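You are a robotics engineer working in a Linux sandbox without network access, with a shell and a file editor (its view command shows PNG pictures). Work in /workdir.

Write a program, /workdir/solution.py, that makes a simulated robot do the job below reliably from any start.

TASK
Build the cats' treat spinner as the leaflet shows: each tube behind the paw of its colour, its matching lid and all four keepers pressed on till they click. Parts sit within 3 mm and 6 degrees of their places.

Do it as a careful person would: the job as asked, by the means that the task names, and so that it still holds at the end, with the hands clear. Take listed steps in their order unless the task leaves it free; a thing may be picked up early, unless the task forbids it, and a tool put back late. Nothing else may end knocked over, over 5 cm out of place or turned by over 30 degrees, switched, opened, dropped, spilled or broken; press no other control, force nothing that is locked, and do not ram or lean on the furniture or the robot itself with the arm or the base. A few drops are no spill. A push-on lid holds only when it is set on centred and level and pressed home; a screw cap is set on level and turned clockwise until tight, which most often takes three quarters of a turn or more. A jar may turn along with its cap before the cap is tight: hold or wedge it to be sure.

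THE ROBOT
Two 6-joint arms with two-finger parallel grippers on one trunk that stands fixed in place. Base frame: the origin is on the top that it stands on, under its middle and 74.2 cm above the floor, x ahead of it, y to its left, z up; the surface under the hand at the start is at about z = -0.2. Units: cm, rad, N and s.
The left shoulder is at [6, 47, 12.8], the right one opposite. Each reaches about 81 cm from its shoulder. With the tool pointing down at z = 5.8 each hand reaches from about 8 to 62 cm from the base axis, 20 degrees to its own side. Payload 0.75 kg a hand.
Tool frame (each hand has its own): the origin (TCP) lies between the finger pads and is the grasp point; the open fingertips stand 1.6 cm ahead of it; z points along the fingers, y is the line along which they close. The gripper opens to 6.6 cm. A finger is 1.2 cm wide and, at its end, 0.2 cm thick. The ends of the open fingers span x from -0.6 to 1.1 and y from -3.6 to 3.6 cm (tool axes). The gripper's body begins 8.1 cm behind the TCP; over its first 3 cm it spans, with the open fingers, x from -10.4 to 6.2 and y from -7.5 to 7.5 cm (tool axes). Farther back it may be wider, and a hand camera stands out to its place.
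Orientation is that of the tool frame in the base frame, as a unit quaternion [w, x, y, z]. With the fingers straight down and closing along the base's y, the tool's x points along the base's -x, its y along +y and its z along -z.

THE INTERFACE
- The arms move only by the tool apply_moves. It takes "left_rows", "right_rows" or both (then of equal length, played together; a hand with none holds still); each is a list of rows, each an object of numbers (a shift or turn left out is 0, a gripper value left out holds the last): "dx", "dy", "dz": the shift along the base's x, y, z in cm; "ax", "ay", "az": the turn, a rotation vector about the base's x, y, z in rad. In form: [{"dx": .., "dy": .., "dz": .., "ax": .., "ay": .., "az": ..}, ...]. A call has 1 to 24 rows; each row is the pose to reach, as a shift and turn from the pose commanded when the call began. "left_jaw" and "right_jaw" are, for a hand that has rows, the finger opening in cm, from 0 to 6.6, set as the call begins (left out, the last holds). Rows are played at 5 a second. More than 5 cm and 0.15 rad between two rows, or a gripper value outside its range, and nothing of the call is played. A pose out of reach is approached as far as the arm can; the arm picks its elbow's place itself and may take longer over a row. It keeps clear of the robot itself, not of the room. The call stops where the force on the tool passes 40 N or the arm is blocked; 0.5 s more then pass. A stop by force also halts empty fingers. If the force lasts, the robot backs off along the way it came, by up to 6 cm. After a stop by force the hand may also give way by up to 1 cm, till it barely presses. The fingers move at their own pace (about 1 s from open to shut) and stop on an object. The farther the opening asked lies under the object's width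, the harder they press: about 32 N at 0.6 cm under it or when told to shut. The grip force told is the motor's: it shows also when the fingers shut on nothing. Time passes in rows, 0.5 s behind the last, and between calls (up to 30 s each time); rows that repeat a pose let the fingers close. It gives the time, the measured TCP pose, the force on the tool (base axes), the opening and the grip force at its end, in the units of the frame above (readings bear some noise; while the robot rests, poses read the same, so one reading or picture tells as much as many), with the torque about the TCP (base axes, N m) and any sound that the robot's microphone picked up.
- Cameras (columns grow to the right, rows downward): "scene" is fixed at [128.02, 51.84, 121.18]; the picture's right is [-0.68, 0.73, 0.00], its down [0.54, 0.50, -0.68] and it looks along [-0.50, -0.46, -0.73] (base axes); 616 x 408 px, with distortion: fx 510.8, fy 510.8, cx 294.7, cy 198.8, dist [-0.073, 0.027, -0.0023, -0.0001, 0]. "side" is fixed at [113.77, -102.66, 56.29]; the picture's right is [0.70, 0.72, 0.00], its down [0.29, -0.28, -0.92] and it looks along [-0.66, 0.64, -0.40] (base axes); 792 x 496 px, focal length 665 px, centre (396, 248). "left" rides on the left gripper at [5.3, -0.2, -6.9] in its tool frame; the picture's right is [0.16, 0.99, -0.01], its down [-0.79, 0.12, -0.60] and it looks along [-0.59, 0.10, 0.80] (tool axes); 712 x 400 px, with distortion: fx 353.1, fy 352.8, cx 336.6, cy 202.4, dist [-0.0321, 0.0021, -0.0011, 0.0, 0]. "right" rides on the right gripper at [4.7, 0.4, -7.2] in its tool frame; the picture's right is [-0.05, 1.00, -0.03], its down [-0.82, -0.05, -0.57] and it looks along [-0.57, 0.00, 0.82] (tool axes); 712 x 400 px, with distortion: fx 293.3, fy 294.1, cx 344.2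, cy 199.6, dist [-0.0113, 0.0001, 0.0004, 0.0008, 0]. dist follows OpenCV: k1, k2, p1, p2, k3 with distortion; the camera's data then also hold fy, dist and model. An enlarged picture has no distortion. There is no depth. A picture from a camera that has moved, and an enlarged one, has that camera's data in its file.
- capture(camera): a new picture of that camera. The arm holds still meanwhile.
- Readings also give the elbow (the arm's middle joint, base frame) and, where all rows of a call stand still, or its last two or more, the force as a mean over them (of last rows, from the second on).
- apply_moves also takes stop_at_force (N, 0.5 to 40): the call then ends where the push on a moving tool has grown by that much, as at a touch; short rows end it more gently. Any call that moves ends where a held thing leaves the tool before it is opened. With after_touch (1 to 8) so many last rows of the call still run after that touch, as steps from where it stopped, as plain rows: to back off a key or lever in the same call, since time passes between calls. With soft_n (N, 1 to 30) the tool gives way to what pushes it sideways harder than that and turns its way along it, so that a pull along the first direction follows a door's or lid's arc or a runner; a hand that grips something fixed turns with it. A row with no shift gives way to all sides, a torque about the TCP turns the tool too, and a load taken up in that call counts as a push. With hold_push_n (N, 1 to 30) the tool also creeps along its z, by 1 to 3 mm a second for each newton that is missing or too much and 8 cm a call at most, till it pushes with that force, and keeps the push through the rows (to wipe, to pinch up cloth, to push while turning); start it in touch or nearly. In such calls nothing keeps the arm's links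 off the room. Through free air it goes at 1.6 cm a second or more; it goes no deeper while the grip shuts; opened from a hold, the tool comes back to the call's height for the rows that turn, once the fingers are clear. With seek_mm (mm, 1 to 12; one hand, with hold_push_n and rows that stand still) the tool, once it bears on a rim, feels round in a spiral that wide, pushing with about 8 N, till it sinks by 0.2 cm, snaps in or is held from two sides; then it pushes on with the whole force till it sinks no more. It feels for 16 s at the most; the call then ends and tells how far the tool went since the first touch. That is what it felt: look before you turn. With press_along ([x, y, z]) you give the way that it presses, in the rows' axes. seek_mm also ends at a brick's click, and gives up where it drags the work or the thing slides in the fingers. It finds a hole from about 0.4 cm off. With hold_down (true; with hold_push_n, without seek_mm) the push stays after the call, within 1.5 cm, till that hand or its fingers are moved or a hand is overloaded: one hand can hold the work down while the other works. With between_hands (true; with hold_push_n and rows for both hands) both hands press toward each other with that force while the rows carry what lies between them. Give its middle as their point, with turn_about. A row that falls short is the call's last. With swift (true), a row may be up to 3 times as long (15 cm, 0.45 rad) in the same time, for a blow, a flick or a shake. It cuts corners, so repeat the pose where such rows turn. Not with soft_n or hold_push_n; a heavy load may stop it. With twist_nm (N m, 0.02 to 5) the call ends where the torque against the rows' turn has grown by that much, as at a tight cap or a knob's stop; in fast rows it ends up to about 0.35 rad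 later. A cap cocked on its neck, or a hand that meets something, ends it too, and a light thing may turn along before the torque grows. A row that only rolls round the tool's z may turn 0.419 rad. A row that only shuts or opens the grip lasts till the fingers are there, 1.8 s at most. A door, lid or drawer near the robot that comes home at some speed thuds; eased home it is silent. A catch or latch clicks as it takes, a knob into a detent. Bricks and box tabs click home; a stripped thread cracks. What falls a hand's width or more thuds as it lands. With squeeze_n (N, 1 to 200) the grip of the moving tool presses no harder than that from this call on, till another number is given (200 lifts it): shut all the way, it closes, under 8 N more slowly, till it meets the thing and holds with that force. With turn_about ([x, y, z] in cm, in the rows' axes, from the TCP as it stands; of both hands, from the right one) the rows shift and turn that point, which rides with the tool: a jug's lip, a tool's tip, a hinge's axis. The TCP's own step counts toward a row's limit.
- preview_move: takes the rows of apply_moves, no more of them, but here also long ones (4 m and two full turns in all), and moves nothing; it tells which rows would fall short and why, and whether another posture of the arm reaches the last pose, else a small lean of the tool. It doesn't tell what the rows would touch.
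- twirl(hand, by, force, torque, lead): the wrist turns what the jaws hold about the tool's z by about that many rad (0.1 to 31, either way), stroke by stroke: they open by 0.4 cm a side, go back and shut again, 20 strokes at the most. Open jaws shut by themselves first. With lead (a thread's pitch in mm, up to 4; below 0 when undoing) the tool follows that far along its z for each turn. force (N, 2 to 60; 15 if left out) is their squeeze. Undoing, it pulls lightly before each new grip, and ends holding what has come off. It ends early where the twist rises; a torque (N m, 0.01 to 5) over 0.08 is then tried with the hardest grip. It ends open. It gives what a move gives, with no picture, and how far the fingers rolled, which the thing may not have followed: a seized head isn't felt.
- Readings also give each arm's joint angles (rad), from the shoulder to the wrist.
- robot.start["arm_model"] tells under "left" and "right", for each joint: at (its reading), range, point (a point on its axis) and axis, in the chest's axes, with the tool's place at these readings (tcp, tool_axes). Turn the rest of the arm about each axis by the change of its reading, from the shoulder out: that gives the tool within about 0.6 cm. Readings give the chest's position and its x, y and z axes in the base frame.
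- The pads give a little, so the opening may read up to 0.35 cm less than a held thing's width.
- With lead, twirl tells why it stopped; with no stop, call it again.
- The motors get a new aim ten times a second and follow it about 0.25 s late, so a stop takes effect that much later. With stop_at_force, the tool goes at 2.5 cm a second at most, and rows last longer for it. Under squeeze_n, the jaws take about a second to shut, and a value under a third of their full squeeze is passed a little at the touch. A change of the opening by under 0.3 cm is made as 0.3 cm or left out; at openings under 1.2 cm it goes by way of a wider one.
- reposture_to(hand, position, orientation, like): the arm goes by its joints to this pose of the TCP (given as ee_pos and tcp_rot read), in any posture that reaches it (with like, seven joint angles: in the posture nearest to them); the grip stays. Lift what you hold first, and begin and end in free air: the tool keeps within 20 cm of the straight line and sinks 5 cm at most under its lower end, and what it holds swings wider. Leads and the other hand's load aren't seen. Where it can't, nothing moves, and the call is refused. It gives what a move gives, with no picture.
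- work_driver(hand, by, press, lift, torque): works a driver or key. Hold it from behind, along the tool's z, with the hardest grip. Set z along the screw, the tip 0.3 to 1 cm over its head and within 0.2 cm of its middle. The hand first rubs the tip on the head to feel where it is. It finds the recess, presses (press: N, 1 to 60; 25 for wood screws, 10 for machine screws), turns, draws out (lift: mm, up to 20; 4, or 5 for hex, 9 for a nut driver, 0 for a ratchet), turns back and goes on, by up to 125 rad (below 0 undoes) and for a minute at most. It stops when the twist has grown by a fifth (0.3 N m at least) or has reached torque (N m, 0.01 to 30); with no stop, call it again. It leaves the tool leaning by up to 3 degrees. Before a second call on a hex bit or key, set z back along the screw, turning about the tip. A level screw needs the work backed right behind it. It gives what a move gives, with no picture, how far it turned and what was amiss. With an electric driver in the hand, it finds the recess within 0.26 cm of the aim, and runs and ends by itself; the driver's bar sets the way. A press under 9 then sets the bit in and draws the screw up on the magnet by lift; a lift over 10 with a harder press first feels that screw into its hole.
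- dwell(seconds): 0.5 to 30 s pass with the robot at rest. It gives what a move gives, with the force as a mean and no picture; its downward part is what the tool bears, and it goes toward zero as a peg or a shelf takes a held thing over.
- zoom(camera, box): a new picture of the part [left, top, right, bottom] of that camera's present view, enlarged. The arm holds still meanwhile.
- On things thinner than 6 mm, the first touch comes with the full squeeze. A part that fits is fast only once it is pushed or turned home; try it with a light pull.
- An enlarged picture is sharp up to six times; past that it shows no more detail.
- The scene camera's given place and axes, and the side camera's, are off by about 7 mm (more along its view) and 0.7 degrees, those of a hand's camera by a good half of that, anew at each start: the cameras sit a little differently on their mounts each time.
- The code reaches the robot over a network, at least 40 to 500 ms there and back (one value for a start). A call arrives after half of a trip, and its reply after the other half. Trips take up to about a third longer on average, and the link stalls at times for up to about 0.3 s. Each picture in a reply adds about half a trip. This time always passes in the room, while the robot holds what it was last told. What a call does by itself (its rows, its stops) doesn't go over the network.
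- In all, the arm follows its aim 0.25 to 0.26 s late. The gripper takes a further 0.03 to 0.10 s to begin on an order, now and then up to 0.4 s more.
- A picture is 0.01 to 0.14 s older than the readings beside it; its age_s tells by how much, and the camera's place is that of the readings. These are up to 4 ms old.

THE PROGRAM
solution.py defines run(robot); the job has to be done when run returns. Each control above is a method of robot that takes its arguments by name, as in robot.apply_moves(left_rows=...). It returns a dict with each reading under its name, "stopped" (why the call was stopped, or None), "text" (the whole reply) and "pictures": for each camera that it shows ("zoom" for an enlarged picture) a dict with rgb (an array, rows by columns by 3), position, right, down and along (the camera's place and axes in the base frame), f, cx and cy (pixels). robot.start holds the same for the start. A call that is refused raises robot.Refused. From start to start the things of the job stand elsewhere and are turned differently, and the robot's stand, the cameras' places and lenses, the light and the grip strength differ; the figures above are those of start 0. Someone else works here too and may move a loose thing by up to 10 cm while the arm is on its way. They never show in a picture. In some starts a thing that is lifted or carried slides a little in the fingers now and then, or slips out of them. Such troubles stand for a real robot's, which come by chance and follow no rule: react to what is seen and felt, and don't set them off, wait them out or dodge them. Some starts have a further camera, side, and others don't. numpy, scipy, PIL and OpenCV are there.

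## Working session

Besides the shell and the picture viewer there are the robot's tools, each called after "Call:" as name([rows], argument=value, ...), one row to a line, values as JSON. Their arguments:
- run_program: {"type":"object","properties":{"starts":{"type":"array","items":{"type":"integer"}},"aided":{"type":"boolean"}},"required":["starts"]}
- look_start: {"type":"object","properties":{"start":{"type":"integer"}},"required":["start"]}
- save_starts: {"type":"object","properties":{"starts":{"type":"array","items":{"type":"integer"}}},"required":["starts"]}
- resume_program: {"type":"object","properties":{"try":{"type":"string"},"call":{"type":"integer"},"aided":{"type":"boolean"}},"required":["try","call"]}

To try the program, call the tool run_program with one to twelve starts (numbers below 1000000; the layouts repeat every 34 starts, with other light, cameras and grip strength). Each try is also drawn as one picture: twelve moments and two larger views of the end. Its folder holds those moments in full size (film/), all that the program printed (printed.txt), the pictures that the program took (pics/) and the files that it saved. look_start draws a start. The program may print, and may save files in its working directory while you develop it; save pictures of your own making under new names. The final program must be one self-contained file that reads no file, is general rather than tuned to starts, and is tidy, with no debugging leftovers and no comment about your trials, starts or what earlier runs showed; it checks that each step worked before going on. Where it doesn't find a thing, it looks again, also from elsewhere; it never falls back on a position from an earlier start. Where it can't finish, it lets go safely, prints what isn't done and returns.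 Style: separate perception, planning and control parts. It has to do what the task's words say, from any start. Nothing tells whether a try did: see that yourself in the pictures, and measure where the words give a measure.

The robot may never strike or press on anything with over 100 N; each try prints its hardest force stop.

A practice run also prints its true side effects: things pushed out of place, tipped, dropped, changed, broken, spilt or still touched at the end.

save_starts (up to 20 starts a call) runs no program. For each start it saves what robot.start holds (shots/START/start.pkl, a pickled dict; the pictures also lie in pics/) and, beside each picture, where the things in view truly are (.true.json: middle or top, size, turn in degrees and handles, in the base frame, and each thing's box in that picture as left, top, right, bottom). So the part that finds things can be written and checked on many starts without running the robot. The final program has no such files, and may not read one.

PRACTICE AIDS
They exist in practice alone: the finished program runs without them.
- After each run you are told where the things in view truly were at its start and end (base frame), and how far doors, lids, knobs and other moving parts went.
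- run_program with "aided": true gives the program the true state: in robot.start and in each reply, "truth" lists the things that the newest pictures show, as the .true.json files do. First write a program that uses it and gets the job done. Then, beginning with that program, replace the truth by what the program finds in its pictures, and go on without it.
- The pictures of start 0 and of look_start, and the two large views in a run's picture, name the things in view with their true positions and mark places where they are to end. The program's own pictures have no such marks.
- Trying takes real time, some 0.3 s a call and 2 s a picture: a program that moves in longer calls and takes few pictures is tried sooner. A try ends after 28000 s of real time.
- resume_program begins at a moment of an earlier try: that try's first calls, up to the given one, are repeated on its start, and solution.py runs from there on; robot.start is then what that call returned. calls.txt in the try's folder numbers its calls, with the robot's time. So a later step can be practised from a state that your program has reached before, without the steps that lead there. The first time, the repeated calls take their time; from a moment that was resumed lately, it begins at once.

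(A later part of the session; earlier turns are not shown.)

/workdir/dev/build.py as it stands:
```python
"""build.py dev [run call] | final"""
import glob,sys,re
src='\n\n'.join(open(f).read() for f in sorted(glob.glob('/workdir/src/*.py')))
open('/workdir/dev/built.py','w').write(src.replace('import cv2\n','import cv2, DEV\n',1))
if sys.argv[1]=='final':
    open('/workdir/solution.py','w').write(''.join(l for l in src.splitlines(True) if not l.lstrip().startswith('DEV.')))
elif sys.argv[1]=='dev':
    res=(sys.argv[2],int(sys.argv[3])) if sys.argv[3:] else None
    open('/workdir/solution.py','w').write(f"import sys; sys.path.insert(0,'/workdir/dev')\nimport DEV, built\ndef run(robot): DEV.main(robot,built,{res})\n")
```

View /workdir/view/ends.png

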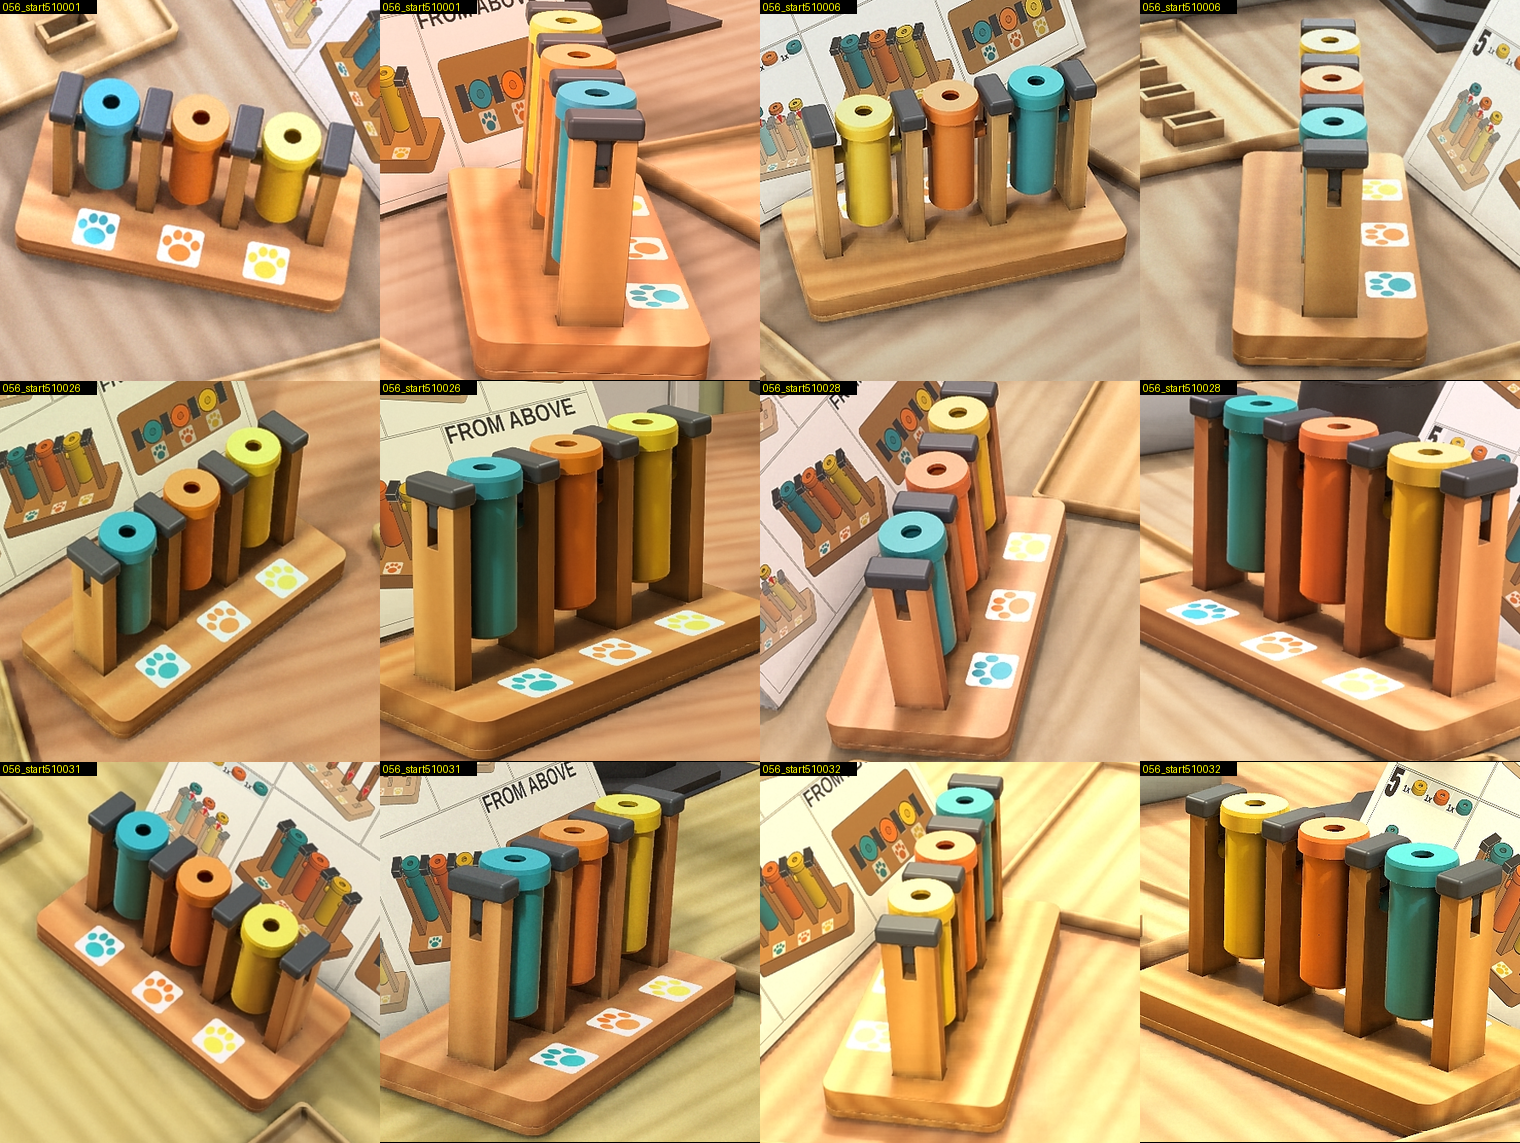

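Call:
run_program(starts=[170002,170004,170005,170009,170010,170012])

```text
start 170002: the program ran to its end; ended at 1177 s after 964 calls; force stops 0; side effects: none; picture: runs/057_start170002/film.png
truly, at the start (base frame, cm): spinner board middle [51.5, -9.5, 0.3], turned -7.0 degrees; slotted upright middle [40.7, -52.9, 5.9], turned 85.0 degrees; slotted upright middle [41.4, -46.6, 5.9], turned -96.0 degrees; slotted upright middle [42.1, -40.3, 5.9], turned -96.0 degrees; slotted upright middle [42.8, -34.1, 5.9], turned -96.0 degrees; treat tube middle [48.9, 24.8, 4.5], turned -99.0 degrees; treat tube middle [48.1, 6.1, 4.5], turned 38.0 degrees; treat tube middle [48.1, 17.1, 4.5], turned -25.0 degrees; black keeper middle [52.0, -54.1, 1.0], turned 84.0 degrees; black keeper middle [53.4, -45.5, 0.9], turned -103.0 degrees; black keeper middle [53.3, -41.6, 1.0], turned 84.0 degrees; black keeper middle [54.0, -35.3, 1.0], turned 84.0 degrees; tube lid middle [57.1, 22.6, 0.2], turned -161.0 degrees; tube lid middle [58.9, 6.8, 0.2], turned 16.0 degrees; tube lid middle [59.2, 14.9, 0.2], turned -48.0 degrees; treat spinner leaflet middle [17.4, -2.1, 11.8], turned 79.0 degrees
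truly, at the end (base frame, cm): spinner board middle [40.9, -11.5, 0.3], turned -32.0 degrees; slotted upright middle [49.6, -17.0, 6.2], turned -32.0 degrees; slotted upright middle [43.9, -13.3, 6.2], turned 148.0 degrees; slotted upright middle [38.0, -9.7, 6.2], turned 148.0 degrees; slotted upright middle [32.1, -6.0, 6.2], turned 148.0 degrees; treat tube middle [35.1, -7.9, 8.7], turned -33.0 degrees; treat tube middle [40.9, -11.5, 8.7], turned -32.0 degrees; treat tube middle [46.7, -15.2, 8.7], turned 147.0 degrees; black keeper middle [32.1, -6.0, 12.5], turned 148.0 degrees; black keeper middle [43.9, -13.3, 12.5], turned 148.0 degrees; black keeper middle [38.0, -9.7, 12.5], turned 149.0 degrees; black keeper middle [49.6, -17.0, 12.5], turned -32.0 degrees; tube lid middle [35.1, -7.9, 13.3], turned 150.0 degrees; tube lid middle [40.9, -11.5, 13.3], turned 13.0 degrees; tube lid middle [46.7, -15.2, 13.3], turned 90.0 degrees; green shorts middle [21.2, -74.3, 2.6], its own corners (two of the hem, then the upper outer ends) [[16.9, -78.9, -0.5], [28.0, -77.6, -0.4], [29.5, -80.0, 2.0], [16.3, -83.1, -0.1]], the middle of its top edge [29.7, -75.7, 4.0], 20% lying open

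start 170004: the program ran to its end; ended at 1022 s after 913 calls; force stops 0; side effects: none; picture: runs/057_start170004/film.png
truly, at the start (base frame, cm): spinner board middle [53.0, -7.7, 0.9], turned -164.0 degrees; slotted upright middle [48.3, -50.7, 6.9], turned -84.0 degrees; slotted upright middle [47.5, -44.0, 6.9], turned -84.0 degrees; slotted upright middle [46.5, -39.9, 6.9], turned -76.0 degrees; slotted upright middle [46.0, -30.7, 6.9], turned -84.0 degrees; treat tube middle [45.0, 15.8, 5.3], turned -33.0 degrees; treat tube middle [47.4, 21.5, 5.3], turned -151.0 degrees; treat tube middle [46.4, 30.3, 5.3], turned -48.0 degrees; black keeper middle [58.0, -48.2, 1.6], turned 119.0 degrees; black keeper middle [59.5, -42.7, 1.7], turned -71.0 degrees; black keeper middle [57.7, -38.4, 1.6], turned -104.0 degrees; black keeper middle [58.0, -29.4, 1.7], turned -84.0 degrees; tube lid middle [59.1, 34.9, 0.7], turned -30.0 degrees; tube lid middle [60.0, 20.7, 0.7], turned -178.0 degrees; tube lid middle [57.7, 13.6, 0.7], turned -146.0 degrees; green shorts middle [29.3, -70.5, 3.1], its own corners (two of the hem, then the upper outer ends) [[25.5, -75.4, 0.0], [36.4, -73.2, 0.0], [38.2, -75.4, 2.5], [25.3, -79.7, 0.3]], the middle of its top edge [37.9, -71.1, 4.4], 19% lying open
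truly, at the end (base frame, cm): spinner board middle [39.0, -7.6, 0.9], turned -89.0 degrees; slotted upright middle [38.9, 3.4, 7.2], turned -89.0 degrees; slotted upright middle [38.9, -3.9, 7.2], turned -89.0 degrees; slotted upright middle [39.0, -11.2, 7.2], turned -89.0 degrees; slotted upright middle [39.1, -18.6, 7.2], turned -90.0 degrees; treat tube middle [38.9, -0.3, 9.8], turned -89.0 degrees; treat tube middle [39.0, -7.6, 9.8], turned 91.0 degrees; treat tube middle [39.0, -14.8, 9.8], turned -90.0 degrees; black keeper middle [38.9, -3.9, 13.9], turned -89.0 degrees; black keeper middle [39.1, -18.6, 13.9], turned 91.0 degrees; black keeper middle [39.0, -11.2, 13.9], turned -89.0 degrees; black keeper middle [38.9, 3.4, 13.9], turned -89.0 degrees; tube lid middle [38.9, -0.3, 14.7], turned -44.0 degrees; tube lid middle [39.0, -7.6, 14.7], turned 139.0 degrees; tube lid middle [39.0, -14.8, 14.7], turned -161.0 degrees; green shorts middle [29.3, -70.5, 3.1], its own corners (two of the hem, then the upper outer ends) [[25.5, -75.4, 0.0], [36.4, -73.2, 0.0], [38.2, -75.4, 2.5], [25.3, -79.7, 0.3]], the middle of its top edge [37.9, -71.1, 4.4], 19% lying open

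start 170005: the program ran to its end; ended at 1125 s after 938 calls; force stops 0; side effects: none; picture: runs/057_start170005/film.png
truly, at the start (base frame, cm): spinner board middle [44.2, -12.7, 0.4], turned 100.0 degrees; slotted upright middle [43.6, -55.0, 6.2], turned -93.0 degrees; slotted upright middle [43.9, -48.5, 6.2], turned -93.0 degrees; slotted upright middle [44.2, -42.0, 6.2], turned -95.0 degrees; slotted upright middle [44.0, -37.9, 6.2], turned -101.0 degrees; treat tube middle [45.0, 31.4, 4.7], turned -121.0 degrees; treat tube middle [47.0, 21.1, 4.7], turned -31.0 degrees; treat tube middle [40.7, 13.2, 4.7], turned 7.0 degrees; black keeper middle [55.2, -55.5, 1.2], turned 87.0 degrees; black keeper middle [54.1, -47.9, 1.2], turned -93.0 degrees; black keeper middle [54.3, -43.0, 1.2], turned -91.0 degrees; black keeper middle [55.8, -38.4, 1.1], turned -105.0 degrees; tube lid middle [57.0, 32.2, 0.3], turned 174.0 degrees; tube lid middle [55.1, 12.2, 0.3], turned -144.0 degrees; tube lid middle [55.3, 19.7, 0.3], turned 101.0 degrees; treat spinner leaflet middle [20.5, -16.7, 11.6], turned 85.0 degrees
truly, at the end (base frame, cm): spinner board middle [40.7, -10.7, 0.4], turned 100.0 degrees; slotted upright middle [38.8, -0.2, 6.5], turned -79.0 degrees; slotted upright middle [40.1, -7.2, 6.5], turned -80.0 degrees; slotted upright middle [41.4, -14.2, 6.5], turned -80.0 degrees; slotted upright middle [42.6, -21.1, 6.5], turned -80.0 degrees; treat tube middle [42.0, -17.7, 9.0], turned -80.0 degrees; treat tube middle [40.8, -10.7, 9.0], turned -80.0 degrees; treat tube middle [39.5, -3.8, 9.0], turned -79.0 degrees; black keeper middle [38.8, -0.2, 13.0], turned 101.0 degrees; black keeper middle [42.6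, -21.1, 13.0], turned 101.0 degrees; black keeper middle [41.4, -14.2, 13.0], turned -80.0 degrees; black keeper middle [40.1, -7.2, 13.0], turned -79.0 degrees; tube lid middle [42.0, -17.7, 13.8], turned -155.0 degrees; tube lid middle [40.8, -10.7, 13.8], turned -118.0 degrees; tube lid middle [39.5, -3.8, 13.8], turned 82.0 degrees; green shorts middle [26.6, -74.3, 2.7], its own corners (two of the hem, then the upper outer ends) [[22.8, -79.2, -0.4], [33.7, -77.0, -0.4], [35.4, -79.2, 2.1], [22.7, -83.4, -0.1]], the middle of its top edge [35.2, -74.9, 4.0], 18% lying open
Trouble: the lid is not seen where it should be.
Trouble: the keeper is not seen where it should be.

start 170009: the program ran to its end; ended at 1096 s after 914 calls; force stops 0; side effects: none; picture: runs/057_start170009/film.png
truly, at the start (base frame, cm): spinner board middle [51.7, -13.8, 0.6], turned -149.0 degrees; slotted upright middle [48.7, -51.8, 6.2], turned -77.0 degrees; slotted upright middle [47.3, -45.6, 6.2], turned -76.0 degrees; slotted upright middle [45.9, -39.3, 6.2], turned -77.0 degrees; slotted upright middle [44.5, -33.1, 6.2], turned -77.0 degrees; treat tube middle [47.6, 20.6, 4.7], turned 54.0 degrees; treat tube middle [46.4, 31.4, 4.7], turned -163.0 degrees; treat tube middle [43.8, 13.4, 4.7], turned 112.0 degrees; black keeper middle [58.6, -52.0, 1.2], turned 78.0 degrees; black keeper middle [58.4, -43.1, 1.3], turned 103.0 degrees; black keeper middle [57.0, -36.8, 1.3], turned 90.0 degrees; black keeper middle [55.7, -30.6, 1.3], turned 103.0 degrees; tube lid middle [61.5, 31.9, 0.4], turned -26.0 degrees; tube lid middle [59.1, 22.1, 0.4], turned -10.0 degrees; tube lid middle [58.3, 9.3, 0.4], turned -109.0 degrees; treat spinner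 leaflet middle [20.9, -7.0, 11.6], turned 78.0 degrees
truly, at the end (base frame, cm): spinner board middle [39.7, -8.2, 0.6], turned -97.0 degrees; slotted upright middle [38.6, -18.5, 6.5], turned 83.0 degrees; slotted upright middle [39.4, -11.6, 6.5], turned 84.0 degrees; slotted upright middle [40.1, -4.7, 6.5], turned 83.0 degrees; slotted upright middle [41.0, 2.2, 6.5], turned 83.0 degrees; treat tube middle [40.6, -1.3, 9.0], turned 83.0 degrees; treat tube middle [39.8, -8.1, 9.0], turned 83.0 degrees; treat tube middle [39.1, -15.0, 9.0], turned 84.0 degrees; black keeper middle [39.4, -11.6, 12.9], turned 84.0 degrees; black keeper middle [41.0, 2.2, 12.9], turned -96.0 degrees; black keeper middle [40.1, -4.7, 12.9], turned 84.0 degrees; black keeper middle [38.6, -18.5, 12.9], turned 83.0 degrees; tube lid middle [40.6, -1.3, 13.7], turned -111.0 degrees; tube lid middle [39.8, -8.1, 13.7], turned -21.0 degrees; tube lid middle [39.0, -15.0, 13.7], turned -129.0 degrees; green shorts middle [28.6, -72.8, 2.9], its own corners (two of the hem, then the upper outer ends) [[24.6, -77.6, -0.2], [35.6, -75.7, -0.2], [37.3, -78.0, 2.2], [24.2, -81.9, 0.1]], the middle of its top edge [37.2, -73.7, 4.2], 19% lying open

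start 170010: the program ran to its end; ended at 1184 s after 1050 calls; force stops 0; side effects: none; picture: runs/057_start170010/film.png
truly, at the start (base frame, cm): spinner board middle [44.1, -16.1, 0.5], turned 169.0 degrees; slotted upright middle [42.5, -52.6, 5.8], turned -93.0 degrees; slotted upright middle [43.4, -42.7, 5.8], turned -87.0 degrees; slotted upright middle [43.3, -38.8, 5.8], turned -94.0 degrees; slotted upright middle [43.5, -32.9, 5.8], turned 90.0 degrees; treat tube middle [45.4, 31.1, 4.4], turned 32.0 degrees; treat tube middle [46.4, 21.4, 4.4], turned -58.0 degrees; treat tube middle [44.9, 10.9, 4.4], turned -108.0 degrees; black keeper middle [53.4, -51.1, 1.2], turned 88.0 degrees; black keeper middle [53.7, -45.2, 1.2], turned 88.0 degrees; black keeper middle [53.9, -39.3, 1.2], turned 88.0 degrees; black keeper middle [54.2, -33.3, 1.2], turned 84.0 degrees; tube lid middle [53.3, 8.4, 0.4], turned 122.0 degrees; tube lid middle [57.1, 24.5, 0.4], turned -70.0 degrees; tube lid middle [57.9, 19.1, 0.4], turned 39.0 degrees; treat spinner leaflet middle [19.0, -13.4, 11.8], turned 80.0 degrees
truly, at the end (base frame, cm): spinner board middle [42.5, -14.6, 0.5], turned 145.0 degrees; slotted upright middle [45.2, -16.5, 6.0], turned -35.0 degrees; slotted upright middle [34.6, -9.0, 6.0], turned -35.0 degrees; slotted upright middle [39.9, -12.8, 6.0], turned -35.0 degrees; slotted upright middle [50.5, -20.2, 6.0], turned 145.0 degrees; treat tube middle [47.9, -18.4, 8.3], turned -35.0 degrees; treat tube middle [42.6, -14.6, 8.3], turned -35.0 degrees; treat tube middle [37.2, -10.9, 8.3], turned -35.0 degrees; black keeper middle [39.9, -12.8, 11.9], turned -35.0 degrees; black keeper middle [34.6, -9.0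, 11.9], turned 144.0 degrees; black keeper middle [45.2, -16.5, 11.9], turned -35.0 degrees; black keeper middle [50.5, -20.2, 11.9], turned -36.0 degrees; tube lid middle [47.9, -18.4, 12.7], turned -4.0 degrees; tube lid middle [42.6, -14.7, 12.7], turned -168.0 degrees; tube lid middle [37.2, -10.9, 12.7], turned -12.0 degrees; green shorts middle [19.8, -69.9, 3.0], its own corners (two of the hem, then the upper outer ends) [[15.4, -74.4, -0.2], [26.5, -73.3, -0.2], [28.0, -75.7, 2.2], [14.8, -78.5, 0.0]], the middle of its top edge [28.2, -71.4, 4.2], 19% lying open

start 170012: the program ran to its end; ended at 982 s after 790 calls; force stops 0; side effects: none; picture: runs/057_start170012/film.png
truly, at the start (base frame, cm): spinner board middle [52.4, -0.6, 0.5], turned 91.0 degrees; slotted upright middle [49.2, -43.5, 6.1], turned -82.0 degrees; slotted upright middle [49.9, -32.7, 6.1], turned -78.0 degrees; slotted upright middle [47.7, -28.9, 6.1], turned 101.0 degrees; slotted upright middle [46.8, -22.7, 6.1], turned -82.0 degrees; treat tube middle [46.5, 29.8, 4.6], turned -50.0 degrees; treat tube middle [43.3, 41.1, 4.6], turned 170.0 degrees; treat tube middle [44.0, 19.8, 4.6], turned 94.0 degrees; black keeper middle [60.6, -39.9, 1.2], turned 98.0 degrees; black keeper middle [59.8, -33.6, 1.2], turned 98.0 degrees; black keeper middle [60.0, -25.8, 1.2], turned -43.0 degrees; black keeper middle [58.0, -21.1, 1.2], turned 98.0 degrees; tube lid middle [59.8, 19.2, 0.3], turned -138.0 degrees; tube lid middle [59.5, 38.1, 0.3], turned -155.0 degrees; tube lid middle [59.9, 28.8, 0.3], turned -44.0 degrees; treat spinner leaflet middle [23.0, -11.2, 11.6], turned 94.0 degrees
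truly, at the end (base frame, cm): spinner board middle [39.1, -3.4, 0.5], turned 93.0 degrees; slotted upright middle [38.5, 6.9, 6.4], turned -87.0 degrees; slotted upright middle [38.9, 0.1, 6.4], turned -87.0 degrees; slotted upright middle [39.3, -6.8, 6.4], turned 93.0 degrees; slotted upright middle [39.8, -13.8, 6.4], turned -87.0 degrees; treat tube middle [39.5, -10.2, 8.9], turned -86.0 degrees; treat tube middle [39.1, -3.3, 8.9], turned 94.0 degrees; treat tube middle [38.7, 3.5, 8.9], turned 93.0 degrees; black keeper middle [39.3, -6.7, 12.7], turned -86.0 degrees; black keeper middle [38.9, 0.1, 12.7], turned 94.0 degrees; black keeper middle [39.8, -13.8, 12.7], turned -87.0 degrees; black keeper middle [38.5, 6.9, 12.7], turned 93.0 degrees; tube lid middle [39.5, -10.2, 13.5], turned 134.0 degrees; tube lid middle [39.1, -3.3, 13.5], turned 133.0 degrees; tube lid middle [38.7, 3.5, 13.5], turned -101.0 degrees; green shorts middle [33.0, -62.1, 2.8], its own corners (two of the hem, then the upper outer ends) [[29.3, -67.1, -0.3], [40.1, -64.6, -0.3], [42.0, -66.8, 2.2], [29.2, -71.4, 0.0]], the middle of its top edge [41.6, -62.5, 4.1], 19% lying open
```

```bash
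cd /workdir; grep -H "" runs/057*/printed.txt; dev/ends 057
```

```text
runs/057_start170005/printed.txt:Trouble: the lid is not seen where it should be.
runs/057_start170005/printed.txt:Trouble: the keeper is not seen where it should be.
```

View /workdir/view/ends.png

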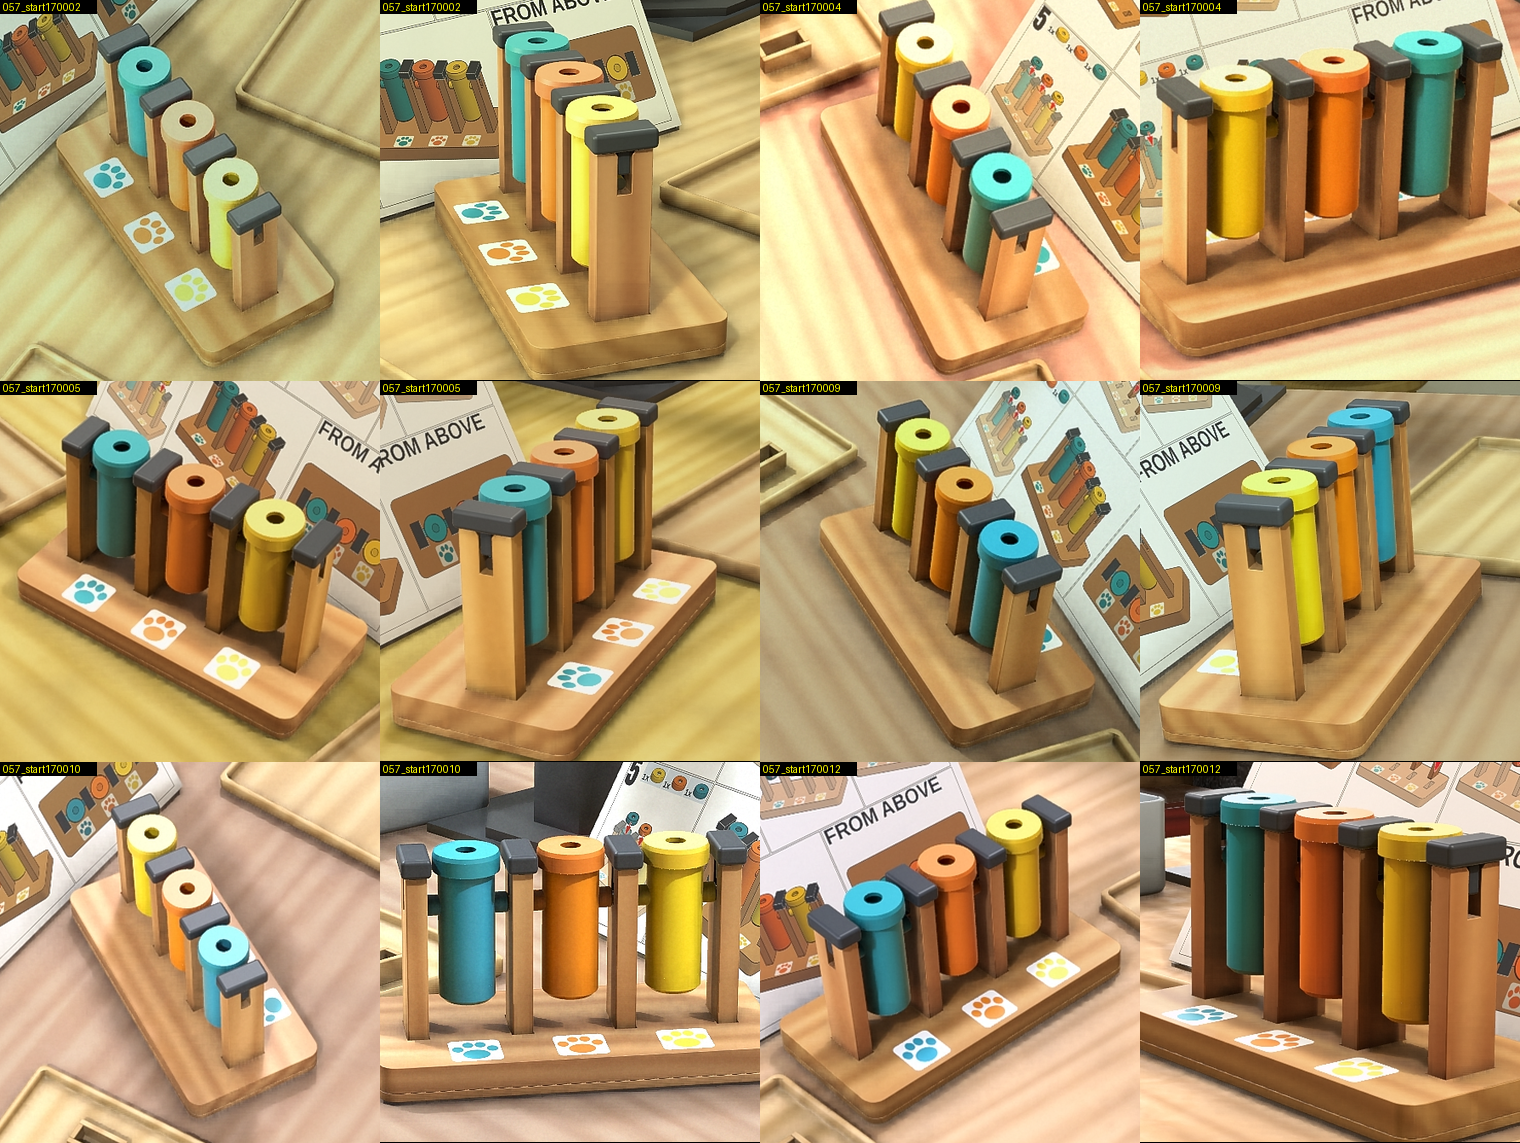

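```bash
cd /workdir/dev; python3 build.py dev; df -h /workdir | tail -1
```

```text
/dev/vda        252G   40G   42G  49% /
```

Call:
run_program(starts=[510006,170011,170013,170015,170016,170020], aided=true)

```text
start 510006: the program ran to its end; ended at 899 s after 819 calls; force stops 0; side effects: none; picture: runs/058_start510006/film.png
truly, at the start (base frame, cm): spinner board middle [47.9, 2.3, 0.4], turned -154.0 degrees; slotted upright middle [47.1, -43.0, 6.0], turned -81.0 degrees; slotted upright middle [46.1, -36.8, 6.0], turned -81.0 degrees; slotted upright middle [45.2, -30.6, 6.0], turned -81.0 degrees; slotted upright middle [44.2, -24.4, 6.0], turned -81.0 degrees; treat tube middle [41.5, 26.6, 4.6], turned -46.0 degrees; treat tube middle [37.0, 19.0, 4.6], turned 93.0 degrees; treat tube middle [36.6, 39.0, 4.6], turned 21.0 degrees; black keeper middle [58.8, -39.3, 1.1], turned -66.0 degrees; black keeper middle [57.2, -35.1, 1.2], turned -93.0 degrees; black keeper middle [56.3, -28.9, 1.2], turned 99.0 degrees; black keeper middle [55.4, -22.8, 1.2], turned 99.0 degrees; tube lid middle [50.1, 20.4, 0.3], turned -179.0 degrees; tube lid middle [50.8, 26.6, 0.3], turned 2.0 degrees; tube lid middle [47.9, 39.0, 0.3], turned -160.0 degrees; treat spinner leaflet middle [18.1, 4.3, 11.8], turned 97.0 degrees
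truly, at the end (base frame, cm): spinner board middle [40.4, -2.3, 0.4], turned -109.0 degrees; slotted upright middle [41.5, 1.0, 6.3], turned -109.0 degrees; slotted upright middle [39.3, -5.5, 6.3], turned -109.0 degrees; slotted upright middle [37.1, -12.0, 6.3], turned -109.0 degrees; slotted upright middle [43.7, 7.4, 6.3], turned 71.0 degrees; treat tube middle [42.6, 4.1, 8.7], turned -109.0 degrees; treat tube middle [40.4, -2.2, 8.7], turned 71.0 degrees; treat tube middle [38.2, -8.6, 8.7], turned -110.0 degrees; black keeper middle [37.1, -12.1, 12.5], turned 71.0 degrees; black keeper middle [43.7, 7.4, 12.5], turned -109.0 degrees; black keeper middle [39.4, -5.4, 12.5], turned 71.0 degrees; black keeper middle [41.5, 1.0, 12.5], turned 71.0 degrees; tube lid middle [42.6, 4.1, 13.3], turned 101.0 degrees; tube lid middle [40.4, -2.2, 13.3], turned -77.0 degrees; tube lid middle [38.2, -8.6, 13.3], turned 166.0 degrees; green shorts middle [31.7, -64.8, 2.8], its own corners (two of the hem, then the upper outer ends) [[28.4, -70.1, -0.3], [39.0, -66.8, -0.3], [41.0, -68.8, 2.1], [28.6, -74.4, 0.1]], the middle of its top edge [40.3, -64.6, 4.1], 19% lying open

start 170011: the program ran to its end; ended at 960 s after 786 calls; force stops 0; side effects: none; picture: runs/058_start170011/film.png
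truly, at the start (base frame, cm): spinner board middle [52.2, -1.8, 1.0], turned -165.0 degrees; slotted upright middle [53.0, -36.9, 6.8], turned -89.0 degrees; slotted upright middle [52.6, -33.1, 6.8], turned 80.0 degrees; slotted upright middle [52.8, -24.0, 6.8], turned -89.0 degrees; slotted upright middle [52.8, -17.5, 6.8], turned -89.0 degrees; treat tube middle [46.5, 21.0, 5.3], turned 58.0 degrees; treat tube middle [43.0, 39.8, 5.3], turned 0.0 degrees; treat tube middle [45.0, 30.5, 5.3], turned -99.0 degrees; black keeper middle [64.6, -36.8, 1.8], turned 91.0 degrees; black keeper middle [64.7, -28.1, 1.7], turned -105.0 degrees; black keeper middle [64.5, -23.8, 1.8], turned 91.0 degrees; black keeper middle [64.4, -17.3, 1.8], turned 91.0 degrees; tube lid middle [53.4, 40.7, 0.9], turned 150.0 degrees; tube lid middle [55.2, 32.1, 0.9], turned -143.0 degrees; tube lid middle [56.3, 22.2, 0.9], turned 91.0 degrees; green shorts middle [37.3, -61.0, 3.3], its own corners (two of the hem, then the upper outer ends) [[33.9, -66.2, 0.2], [44.6, -63.0, 0.3], [46.5, -65.1, 2.7], [34.1, -70.5, 0.6]], the middle of its top edge [45.9, -60.8, 4.7], 19% lying open
truly, at the end (base frame, cm): spinner board middle [48.6, 2.0, 1.0], turned 146.0 degrees; slotted upright middle [39.7, 8.0, 7.1], turned -34.0 degrees; slotted upright middle [45.6, 4.0, 7.1], turned 146.0 degrees; slotted upright middle [51.5, 0.0, 7.1], turned -34.0 degrees; slotted upright middle [57.4, -3.9, 7.1], turned -34.0 degrees; treat tube middle [54.4, -2.0, 9.6], turned -34.0 degrees; treat tube middle [48.6, 2.1, 9.6], turned -35.0 degrees; treat tube middle [42.7, 5.9, 9.6], turned -34.0 degrees; black keeper middle [45.6, 4.0, 13.5], turned 146.0 degrees; black keeper middle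 [51.5, 0.0, 13.5], turned -34.0 degrees; black keeper middle [57.4, -3.9, 13.5], turned 145.0 degrees; black keeper middle [39.7, 8.0, 13.5], turned 146.0 degrees; tube lid middle [54.4, -2.0, 14.3], turned 70.0 degrees; tube lid middle [48.6, 2.1, 14.3], turned 166.0 degrees; tube lid middle [42.7, 5.9, 14.3], turned 86.0 degrees; green shorts middle [37.3, -61.0, 3.3], its own corners (two of the hem, then the upper outer ends) [[33.9, -66.2, 0.2], [44.6, -63.0, 0.3], [46.5, -65.1, 2.7], [34.1, -70.5, 0.6]], the middle of its top edge [45.9, -60.8, 4.7], 19% lying open

start 170013: the program ran to its end; ended at 1127 s after 932 calls; force stops 0; side effects: none; picture: runs/058_start170013/film.png
truly, at the start (base frame, cm): spinner board middle [53.7, -8.4, 0.5], turned 90.0 degrees; slotted upright middle [47.0, -49.7, 6.5], turned 86.0 degrees; slotted upright middle [47.3, -43.0, 6.5], turned -93.0 degrees; slotted upright middle [47.7, -36.3, 6.5], turned 86.0 degrees; slotted upright middle [48.0, -29.6, 6.5], turned -93.0 degrees; treat tube middle [52.9, 10.8, 4.9], turned -136.0 degrees; treat tube middle [54.1, 31.9, 4.9], turned 149.0 degrees; treat tube middle [57.4, 22.0, 4.9], turned 140.0 degrees; black keeper middle [59.0, -50.3, 1.3], turned 87.0 degrees; black keeper middle [59.4, -43.6, 1.3], turned 87.0 degrees; black keeper middle [59.7, -36.9, 1.3], turned 87.0 degrees; black keeper middle [60.4, -27.9, 1.2], turned -99.0 degrees; tube lid middle [67.6, 21.0, 0.4], turned -79.0 degrees; tube lid middle [63.9, 32.5, 0.4], turned 17.0 degrees; tube lid middle [65.5, 15.4, 0.4], turned 6.0 degrees; treat spinner tray middle [53.3, -40.0, 0.4], turned 87.0 degrees
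truly, at the end (base frame, cm): spinner board middle [42.9, -8.3, 0.5], turned 89.0 degrees; slotted upright middle [42.9, 2.7, 6.8], turned 90.0 degrees; slotted upright middle [42.9, -4.6, 6.8], turned -90.0 degrees; slotted upright middle [42.8, -11.9, 6.8], turned 89.0 degrees; slotted upright middle [42.7, -19.3, 6.8], turned -91.0 degrees; treat tube middle [42.8, -15.5, 9.4], turned -91.0 degrees; treat tube middle [42.9, -8.3, 9.4], turned 89.0 degrees; treat tube middle [42.9, -1.0, 9.4], turned 90.0 degrees; black keeper middle [42.9, 2.6, 13.5], turned -91.0 degrees; black keeper middle [42.7, -19.3, 13.5], turned 90.0 degrees; black keeper middle [42.8, -11.9, 13.5], turned 90.0 degrees; black keeper middle [42.9, -4.6, 13.5], turned -90.0 degrees; tube lid middle [42.9, -15.5, 14.3], turned 162.0 degrees; tube lid middle [42.9, -8.3, 14.3], turned 16.0 degrees; tube lid middle [42.9, -1.0, 14.3], turned -37.0 degrees; green shorts middle [27.6, -67.4, 2.8], its own corners (two of the hem, then the upper outer ends) [[23.3, -71.9, -0.3], [34.4, -70.7, -0.3], [35.9, -73.1, 2.2], [22.7, -76.2, 0.0]], the middle of its top edge [36.0, -68.8, 4.1], 19% lying open

start 170015: the program ran to its end; ended at 1508 s after 1085 calls; force stops 0; side effects: none; picture: runs/058_start170015/film.png
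truly, at the start (base frame, cm): spinner board middle [49.1, -12.6, 1.4], turned 0.0 degrees; slotted upright middle [38.8, -52.7, 7.5], turned -106.0 degrees; slotted upright middle [40.7, -46.1, 7.5], turned -106.0 degrees; slotted upright middle [42.5, -39.5, 7.5], turned -106.0 degrees; slotted upright middle [43.9, -30.2, 7.5], turned -95.0 degrees; treat tube middle [46.1, 13.2, 5.8], turned -8.0 degrees; treat tube middle [50.2, 21.8, 5.8], turned -36.0 degrees; treat tube middle [52.1, 29.7, 5.8], turned -37.0 degrees; black keeper middle [50.7, -56.1, 2.2], turned 74.0 degrees; black keeper middle [52.5, -47.4, 2.1], turned -107.0 degrees; black keeper middle [55.6, -41.0, 2.1], turned -119.0 degrees; black keeper middle [56.3, -36.2, 2.2], turned 74.0 degrees; tube lid middle [56.7, 14.0, 1.2], turned 146.0 degrees; tube lid middle [60.5, 19.3, 1.2], turned -144.0 degrees; tube lid middle [62.7, 30.4, 1.2], turned 175.0 degrees; treat spinner leaflet middle [22.1, -16.2, 12.2], turned 87.0 degrees
truly, at the end (base frame, cm): spinner board middle [46.1, -15.5, 1.4], turned 0.0 degrees; slotted upright middle [34.9, -15.5, 7.8], turned 0.0 degrees; slotted upright middle [42.4, -15.5, 7.8], turned 0.0 degrees; slotted upright middle [49.9, -15.5, 7.8], turned 0.0 degrees; slotted upright middle [57.5, -15.5, 7.8], turned 0.0 degrees; treat tube middle [38.6, -15.6, 10.5], turned 0.0 degrees; treat tube middle [46.2, -15.5, 10.5], turned 180.0 degrees; treat tube middle [53.7, -15.5, 10.5], turned -180.0 degrees; black keeper middle [34.9, -15.5, 14.6], turned 0.0 degrees; black keeper middle [49.9, -15.5, 14.6], turned -180.0 degrees; black keeper middle [57.5, -15.5, 14.6], turned -179.0 degrees; black keeper middle [42.3, -15.5, 14.6], turned 0.0 degrees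; tube lid middle [38.6, -15.6, 15.5], turned -166.0 degrees; tube lid middle [46.2, -15.5, 15.5], turned -63.0 degrees; tube lid middle [53.7, -15.5, 15.5], turned 153.0 degrees; green shorts middle [22.4, -72.2, 3.6], its own corners (two of the hem, then the upper outer ends) [[18.1, -76.7, 0.5], [29.2, -75.6, 0.5], [30.7, -78.0, 2.9], [17.4, -80.9, 0.8]], the middle of its top edge [30.9, -73.7, 4.9], 19% lying open

start 170016: the program ran to its end; ended at 1601 s after 1099 calls; force stops 0; side effects: none; picture: runs/058_start170016/film.png
truly, at the start (base frame, cm): spinner board middle [50.3, -11.2, 1.3], turned 157.0 degrees; slotted upright middle [42.8, -51.2, 7.3], turned -95.0 degrees; slotted upright middle [43.4, -44.4, 7.3], turned 86.0 degrees; slotted upright middle [44.1, -37.6, 7.3], turned -95.0 degrees; slotted upright middle [44.7, -30.9, 7.3], turned -95.0 degrees; treat tube middle [44.1, 11.3, 5.7], turned 144.0 degrees; treat tube middle [46.4, 28.3, 5.7], turned 112.0 degrees; treat tube middle [47.8, 19.5, 5.7], turned 162.0 degrees; black keeper middle [55.0, -52.3, 2.1], turned 85.0 degrees; black keeper middle [55.6, -45.5, 2.1], turned 85.0 degrees; black keeper middle [56.2, -38.8, 2.1], turned 85.0 degrees; black keeper middle [55.3, -34.0, 2.0], turned -103.0 degrees; tube lid middle [58.6, 23.6, 1.1], turned -105.0 degrees; tube lid middle [59.3, 14.0, 1.1], turned -81.0 degrees; tube lid middle [58.2, 30.6, 1.1], turned 122.0 degrees; treat spinner leaflet middle [22.3, 1.0, 12.5], turned 93.0 degrees
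truly, at the end (base frame, cm): spinner board middle [49.0, -14.5, 1.3], turned 179.0 degrees; slotted upright middle [45.3, -14.4, 7.7], turned 179.0 degrees; slotted upright middle [37.8, -14.3, 7.7], turned -1.0 degrees; slotted upright middle [52.8, -14.5, 7.7], turned -1.0 degrees; slotted upright middle [60.1, -14.6, 7.7], turned -1.0 degrees; treat tube middle [56.4, -14.5, 10.3], turned -1.0 degrees; treat tube middle [49.1, -14.5, 10.3], turned -1.0 degrees; treat tube middle [41.7, -14.3, 10.3], turned 179.0 degrees; black keeper middle [60.1, -14.6, 14.4], turned -1.0 degrees; black keeper middle [37.8, -14.3, 14.4], turned -1.0 degrees; black keeper middle [52.8, -14.5, 14.4], turned -1.0 degrees; black keeper middle [45.3, -14.4, 14.4], turned 179.0 degrees; tube lid middle [56.4, -14.5, 15.3], turned -165.0 degrees; tube lid middle [49.1, -14.5, 15.3], turned -21.0 degrees; tube lid middle [41.7, -14.3, 15.3], turned -13.0 degrees; green shorts middle [26.4, -70.6, 3.5], its own corners (two of the hem, then the upper outer ends) [[22.3, -75.4, 0.4], [33.4, -73.6, 0.5], [35.0, -76.0, 2.9], [22.0, -79.6, 0.7]], the middle of its top edge [34.9, -71.7, 4.9], 19% lying open

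start 170020: the program ran to its end; ended at 1324 s after 980 calls; force stops 0; side effects: none; picture: runs/058_start170020/film.png
truly, at the start (base frame, cm): spinner board middle [49.1, -4.3, 0.9], turned 4.0 degrees; slotted upright middle [46.0, -46.6, 6.7], turned -93.0 degrees; slotted upright middle [45.2, -42.9, 6.7], turned -90.0 degrees; slotted upright middle [45.1, -36.4, 6.7], turned -91.0 degrees; slotted upright middle [43.6, -27.8, 6.7], turned -92.0 degrees; treat tube middle [40.5, 22.5, 5.2], turned -8.0 degrees; treat tube middle [40.8, 12.1, 5.2], turned -13.0 degrees; treat tube middle [42.8, 29.4, 5.2], turned -52.0 degrees; black keeper middle [56.9, -49.4, 1.7], turned 90.0 degrees; black keeper middle [55.1, -45.2, 1.6], turned 76.0 degrees; black keeper middle [56.8, -36.3, 1.7], turned -180.0 degrees; black keeper middle [56.8, -27.6, 1.6], turned 74.0 degrees; tube lid middle [50.2, 13.4, 0.8], turned 108.0 degrees; tube lid middle [50.6, 23.7, 0.8], turned 2.0 degrees; tube lid middle [51.0, 30.5, 0.8], turned -9.0 degrees; treat spinner tray middle [50.7, -39.6, 0.7], turned 90.0 degrees
truly, at the end (base frame, cm): spinner board middle [35.2, -7.2, 0.9], turned -84.0 degrees; slotted upright middle [36.4, -17.9, 7.0], turned -84.0 degrees; slotted upright middle [35.6, -10.8, 7.0], turned -84.0 degrees; slotted upright middle [34.9, -3.7, 7.0], turned 96.0 degrees; slotted upright middle [34.1, 3.5, 7.0], turned -84.0 degrees; treat tube middle [34.5, -0.2, 9.6], turned -84.0 degrees; treat tube middle [35.2, -7.2, 9.6], turned -84.0 degrees; treat tube middle [36.0, -14.4, 9.6], turned -84.0 degrees; black keeper middle [36.4, -17.9, 13.5], turned -83.0 degrees; black keeper middle [34.9, -3.7, 13.5], turned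 -83.0 degrees; black keeper middle [34.1, 3.5, 13.5], turned -82.0 degrees; black keeper middle [35.6, -10.8, 13.5], turned 97.0 degrees; tube lid middle [34.5, -0.2, 14.3], turned 100.0 degrees; tube lid middle [35.2, -7.2, 14.3], turned -7.0 degrees; tube lid middle [36.0, -14.4, 14.3], turned -21.0 degrees; green shorts middle [27.6, -72.4, 3.2], its own corners (two of the hem, then the upper outer ends) [[23.9, -77.4, 0.1], [34.8, -74.9, 0.1], [36.6, -77.1, 2.5], [23.8, -81.3, 0.3]], the middle of its top edge [36.2, -72.8, 4.5], 19% lying open
```

```bash
cd /workdir; cp safe_056.py solution.py; dev/sum 058; grep -E "refused" runs/058*/log.txt | head
```

```text
058_start170011 s=1.0 bL24 bL12 uR42 uR42 uR42 uR33 tL50 tL33 tL24 kR50p14 kR42p18 kR33!W73p14 kR42!W80p18 lL42p14 lL33p14 lL24!W101!B104p9 END calls 786 real 1343 cpu 164 MB 603
058_start170013 s=1.04 bR12 lL24> lR24 uR42 uR24 uR0 uR0!B43 tL33 tL42 tL24> tR33 kR42p14 kR24p18 kR12p9 kR0p18 lL33!W107!W108!B108!W109!W112p18 lL42!W116!W119p9 lR0!W126!W127!B128!W130p14 END calls 932 real 1607 cpu 233 MB 655
058_start170015 
   [c0 l0] WEED tube [46.11 13.86 7.33] .37 125.11
   s=1.09 bR12 lL42> lR24 lL12> lR33 lL12> lR33 uR42 uR24 uR24 uR0 tL24> tR33 tL24> tR24 tL24> tR24 kR42!W111p14 kR24p18 kR0p14 kR0p18 lR24!W141p14 lR12p18 lR0p14 END calls 1085 real 2000 cpu 317 MB 552
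058_start170016 
   [c0 l0] WEED upright [43.27 -44.32 .23] .34 10.16
   s=1.06 bR12 lL24> lR24 lL24>!W18!W19 lR24 lL24!W31 uR33 uR24 uR0 uR0 tL12> tR33!W73!W75 tL12> tR24 tL12> tR24!W98 kR42p14 kR24p18 kR12p14 kR0p14 lR33!W135p9 lR24p14 lR12p14 END calls 1099 real 2045 cpu 305 MB 549
058_start170020 s=1.01 bR24 bR0 uR12 uR0 uR0 uR12 tL42 tL33 tL12 kR0 
   [c412 l57] Trouble: the keeper is not seen where it should be.
   [c436 l57] FOUND keeper [48.54 -45.62 1.54] 179.58 [.72 .4] TRUE err [-.33 .4 -.06] tilt 180 foot,top [.49 3.33]
   kR0p18 kR12p14 kR162> kR138> kL50p18 kR24p18 lL42p14 lL33p14 lL12p14 END calls 980 real 1766 cpu 200 MB 532
058_start510006 s=.97 bL12 uR33 uR24!B17 uR0 uR0 tL24!W40 tL24 tL33 kR42p22 kR24p14 kR12p14 kR0!W79p22 lL24!W89!B89p14 lL24!W100!B101p9 lL42!W107p14 END calls 819 real 1294 cpu 172 MB 587
```

```bash
cd /workdir; md5sum solution.py safe_056.py; python3 -c "print([ (s, s%34) for s in (850022,850027,850029,850030,850033,850020)])"
```

```text
42f7e23c0888147b181cd584a7210ee0  solution.py
42f7e23c0888147b181cd584a7210ee0  safe_056.py
[(850022, 22), (850027, 27), (850029, 29), (850030, 30), (850033, 33), (850020, 20)]
```

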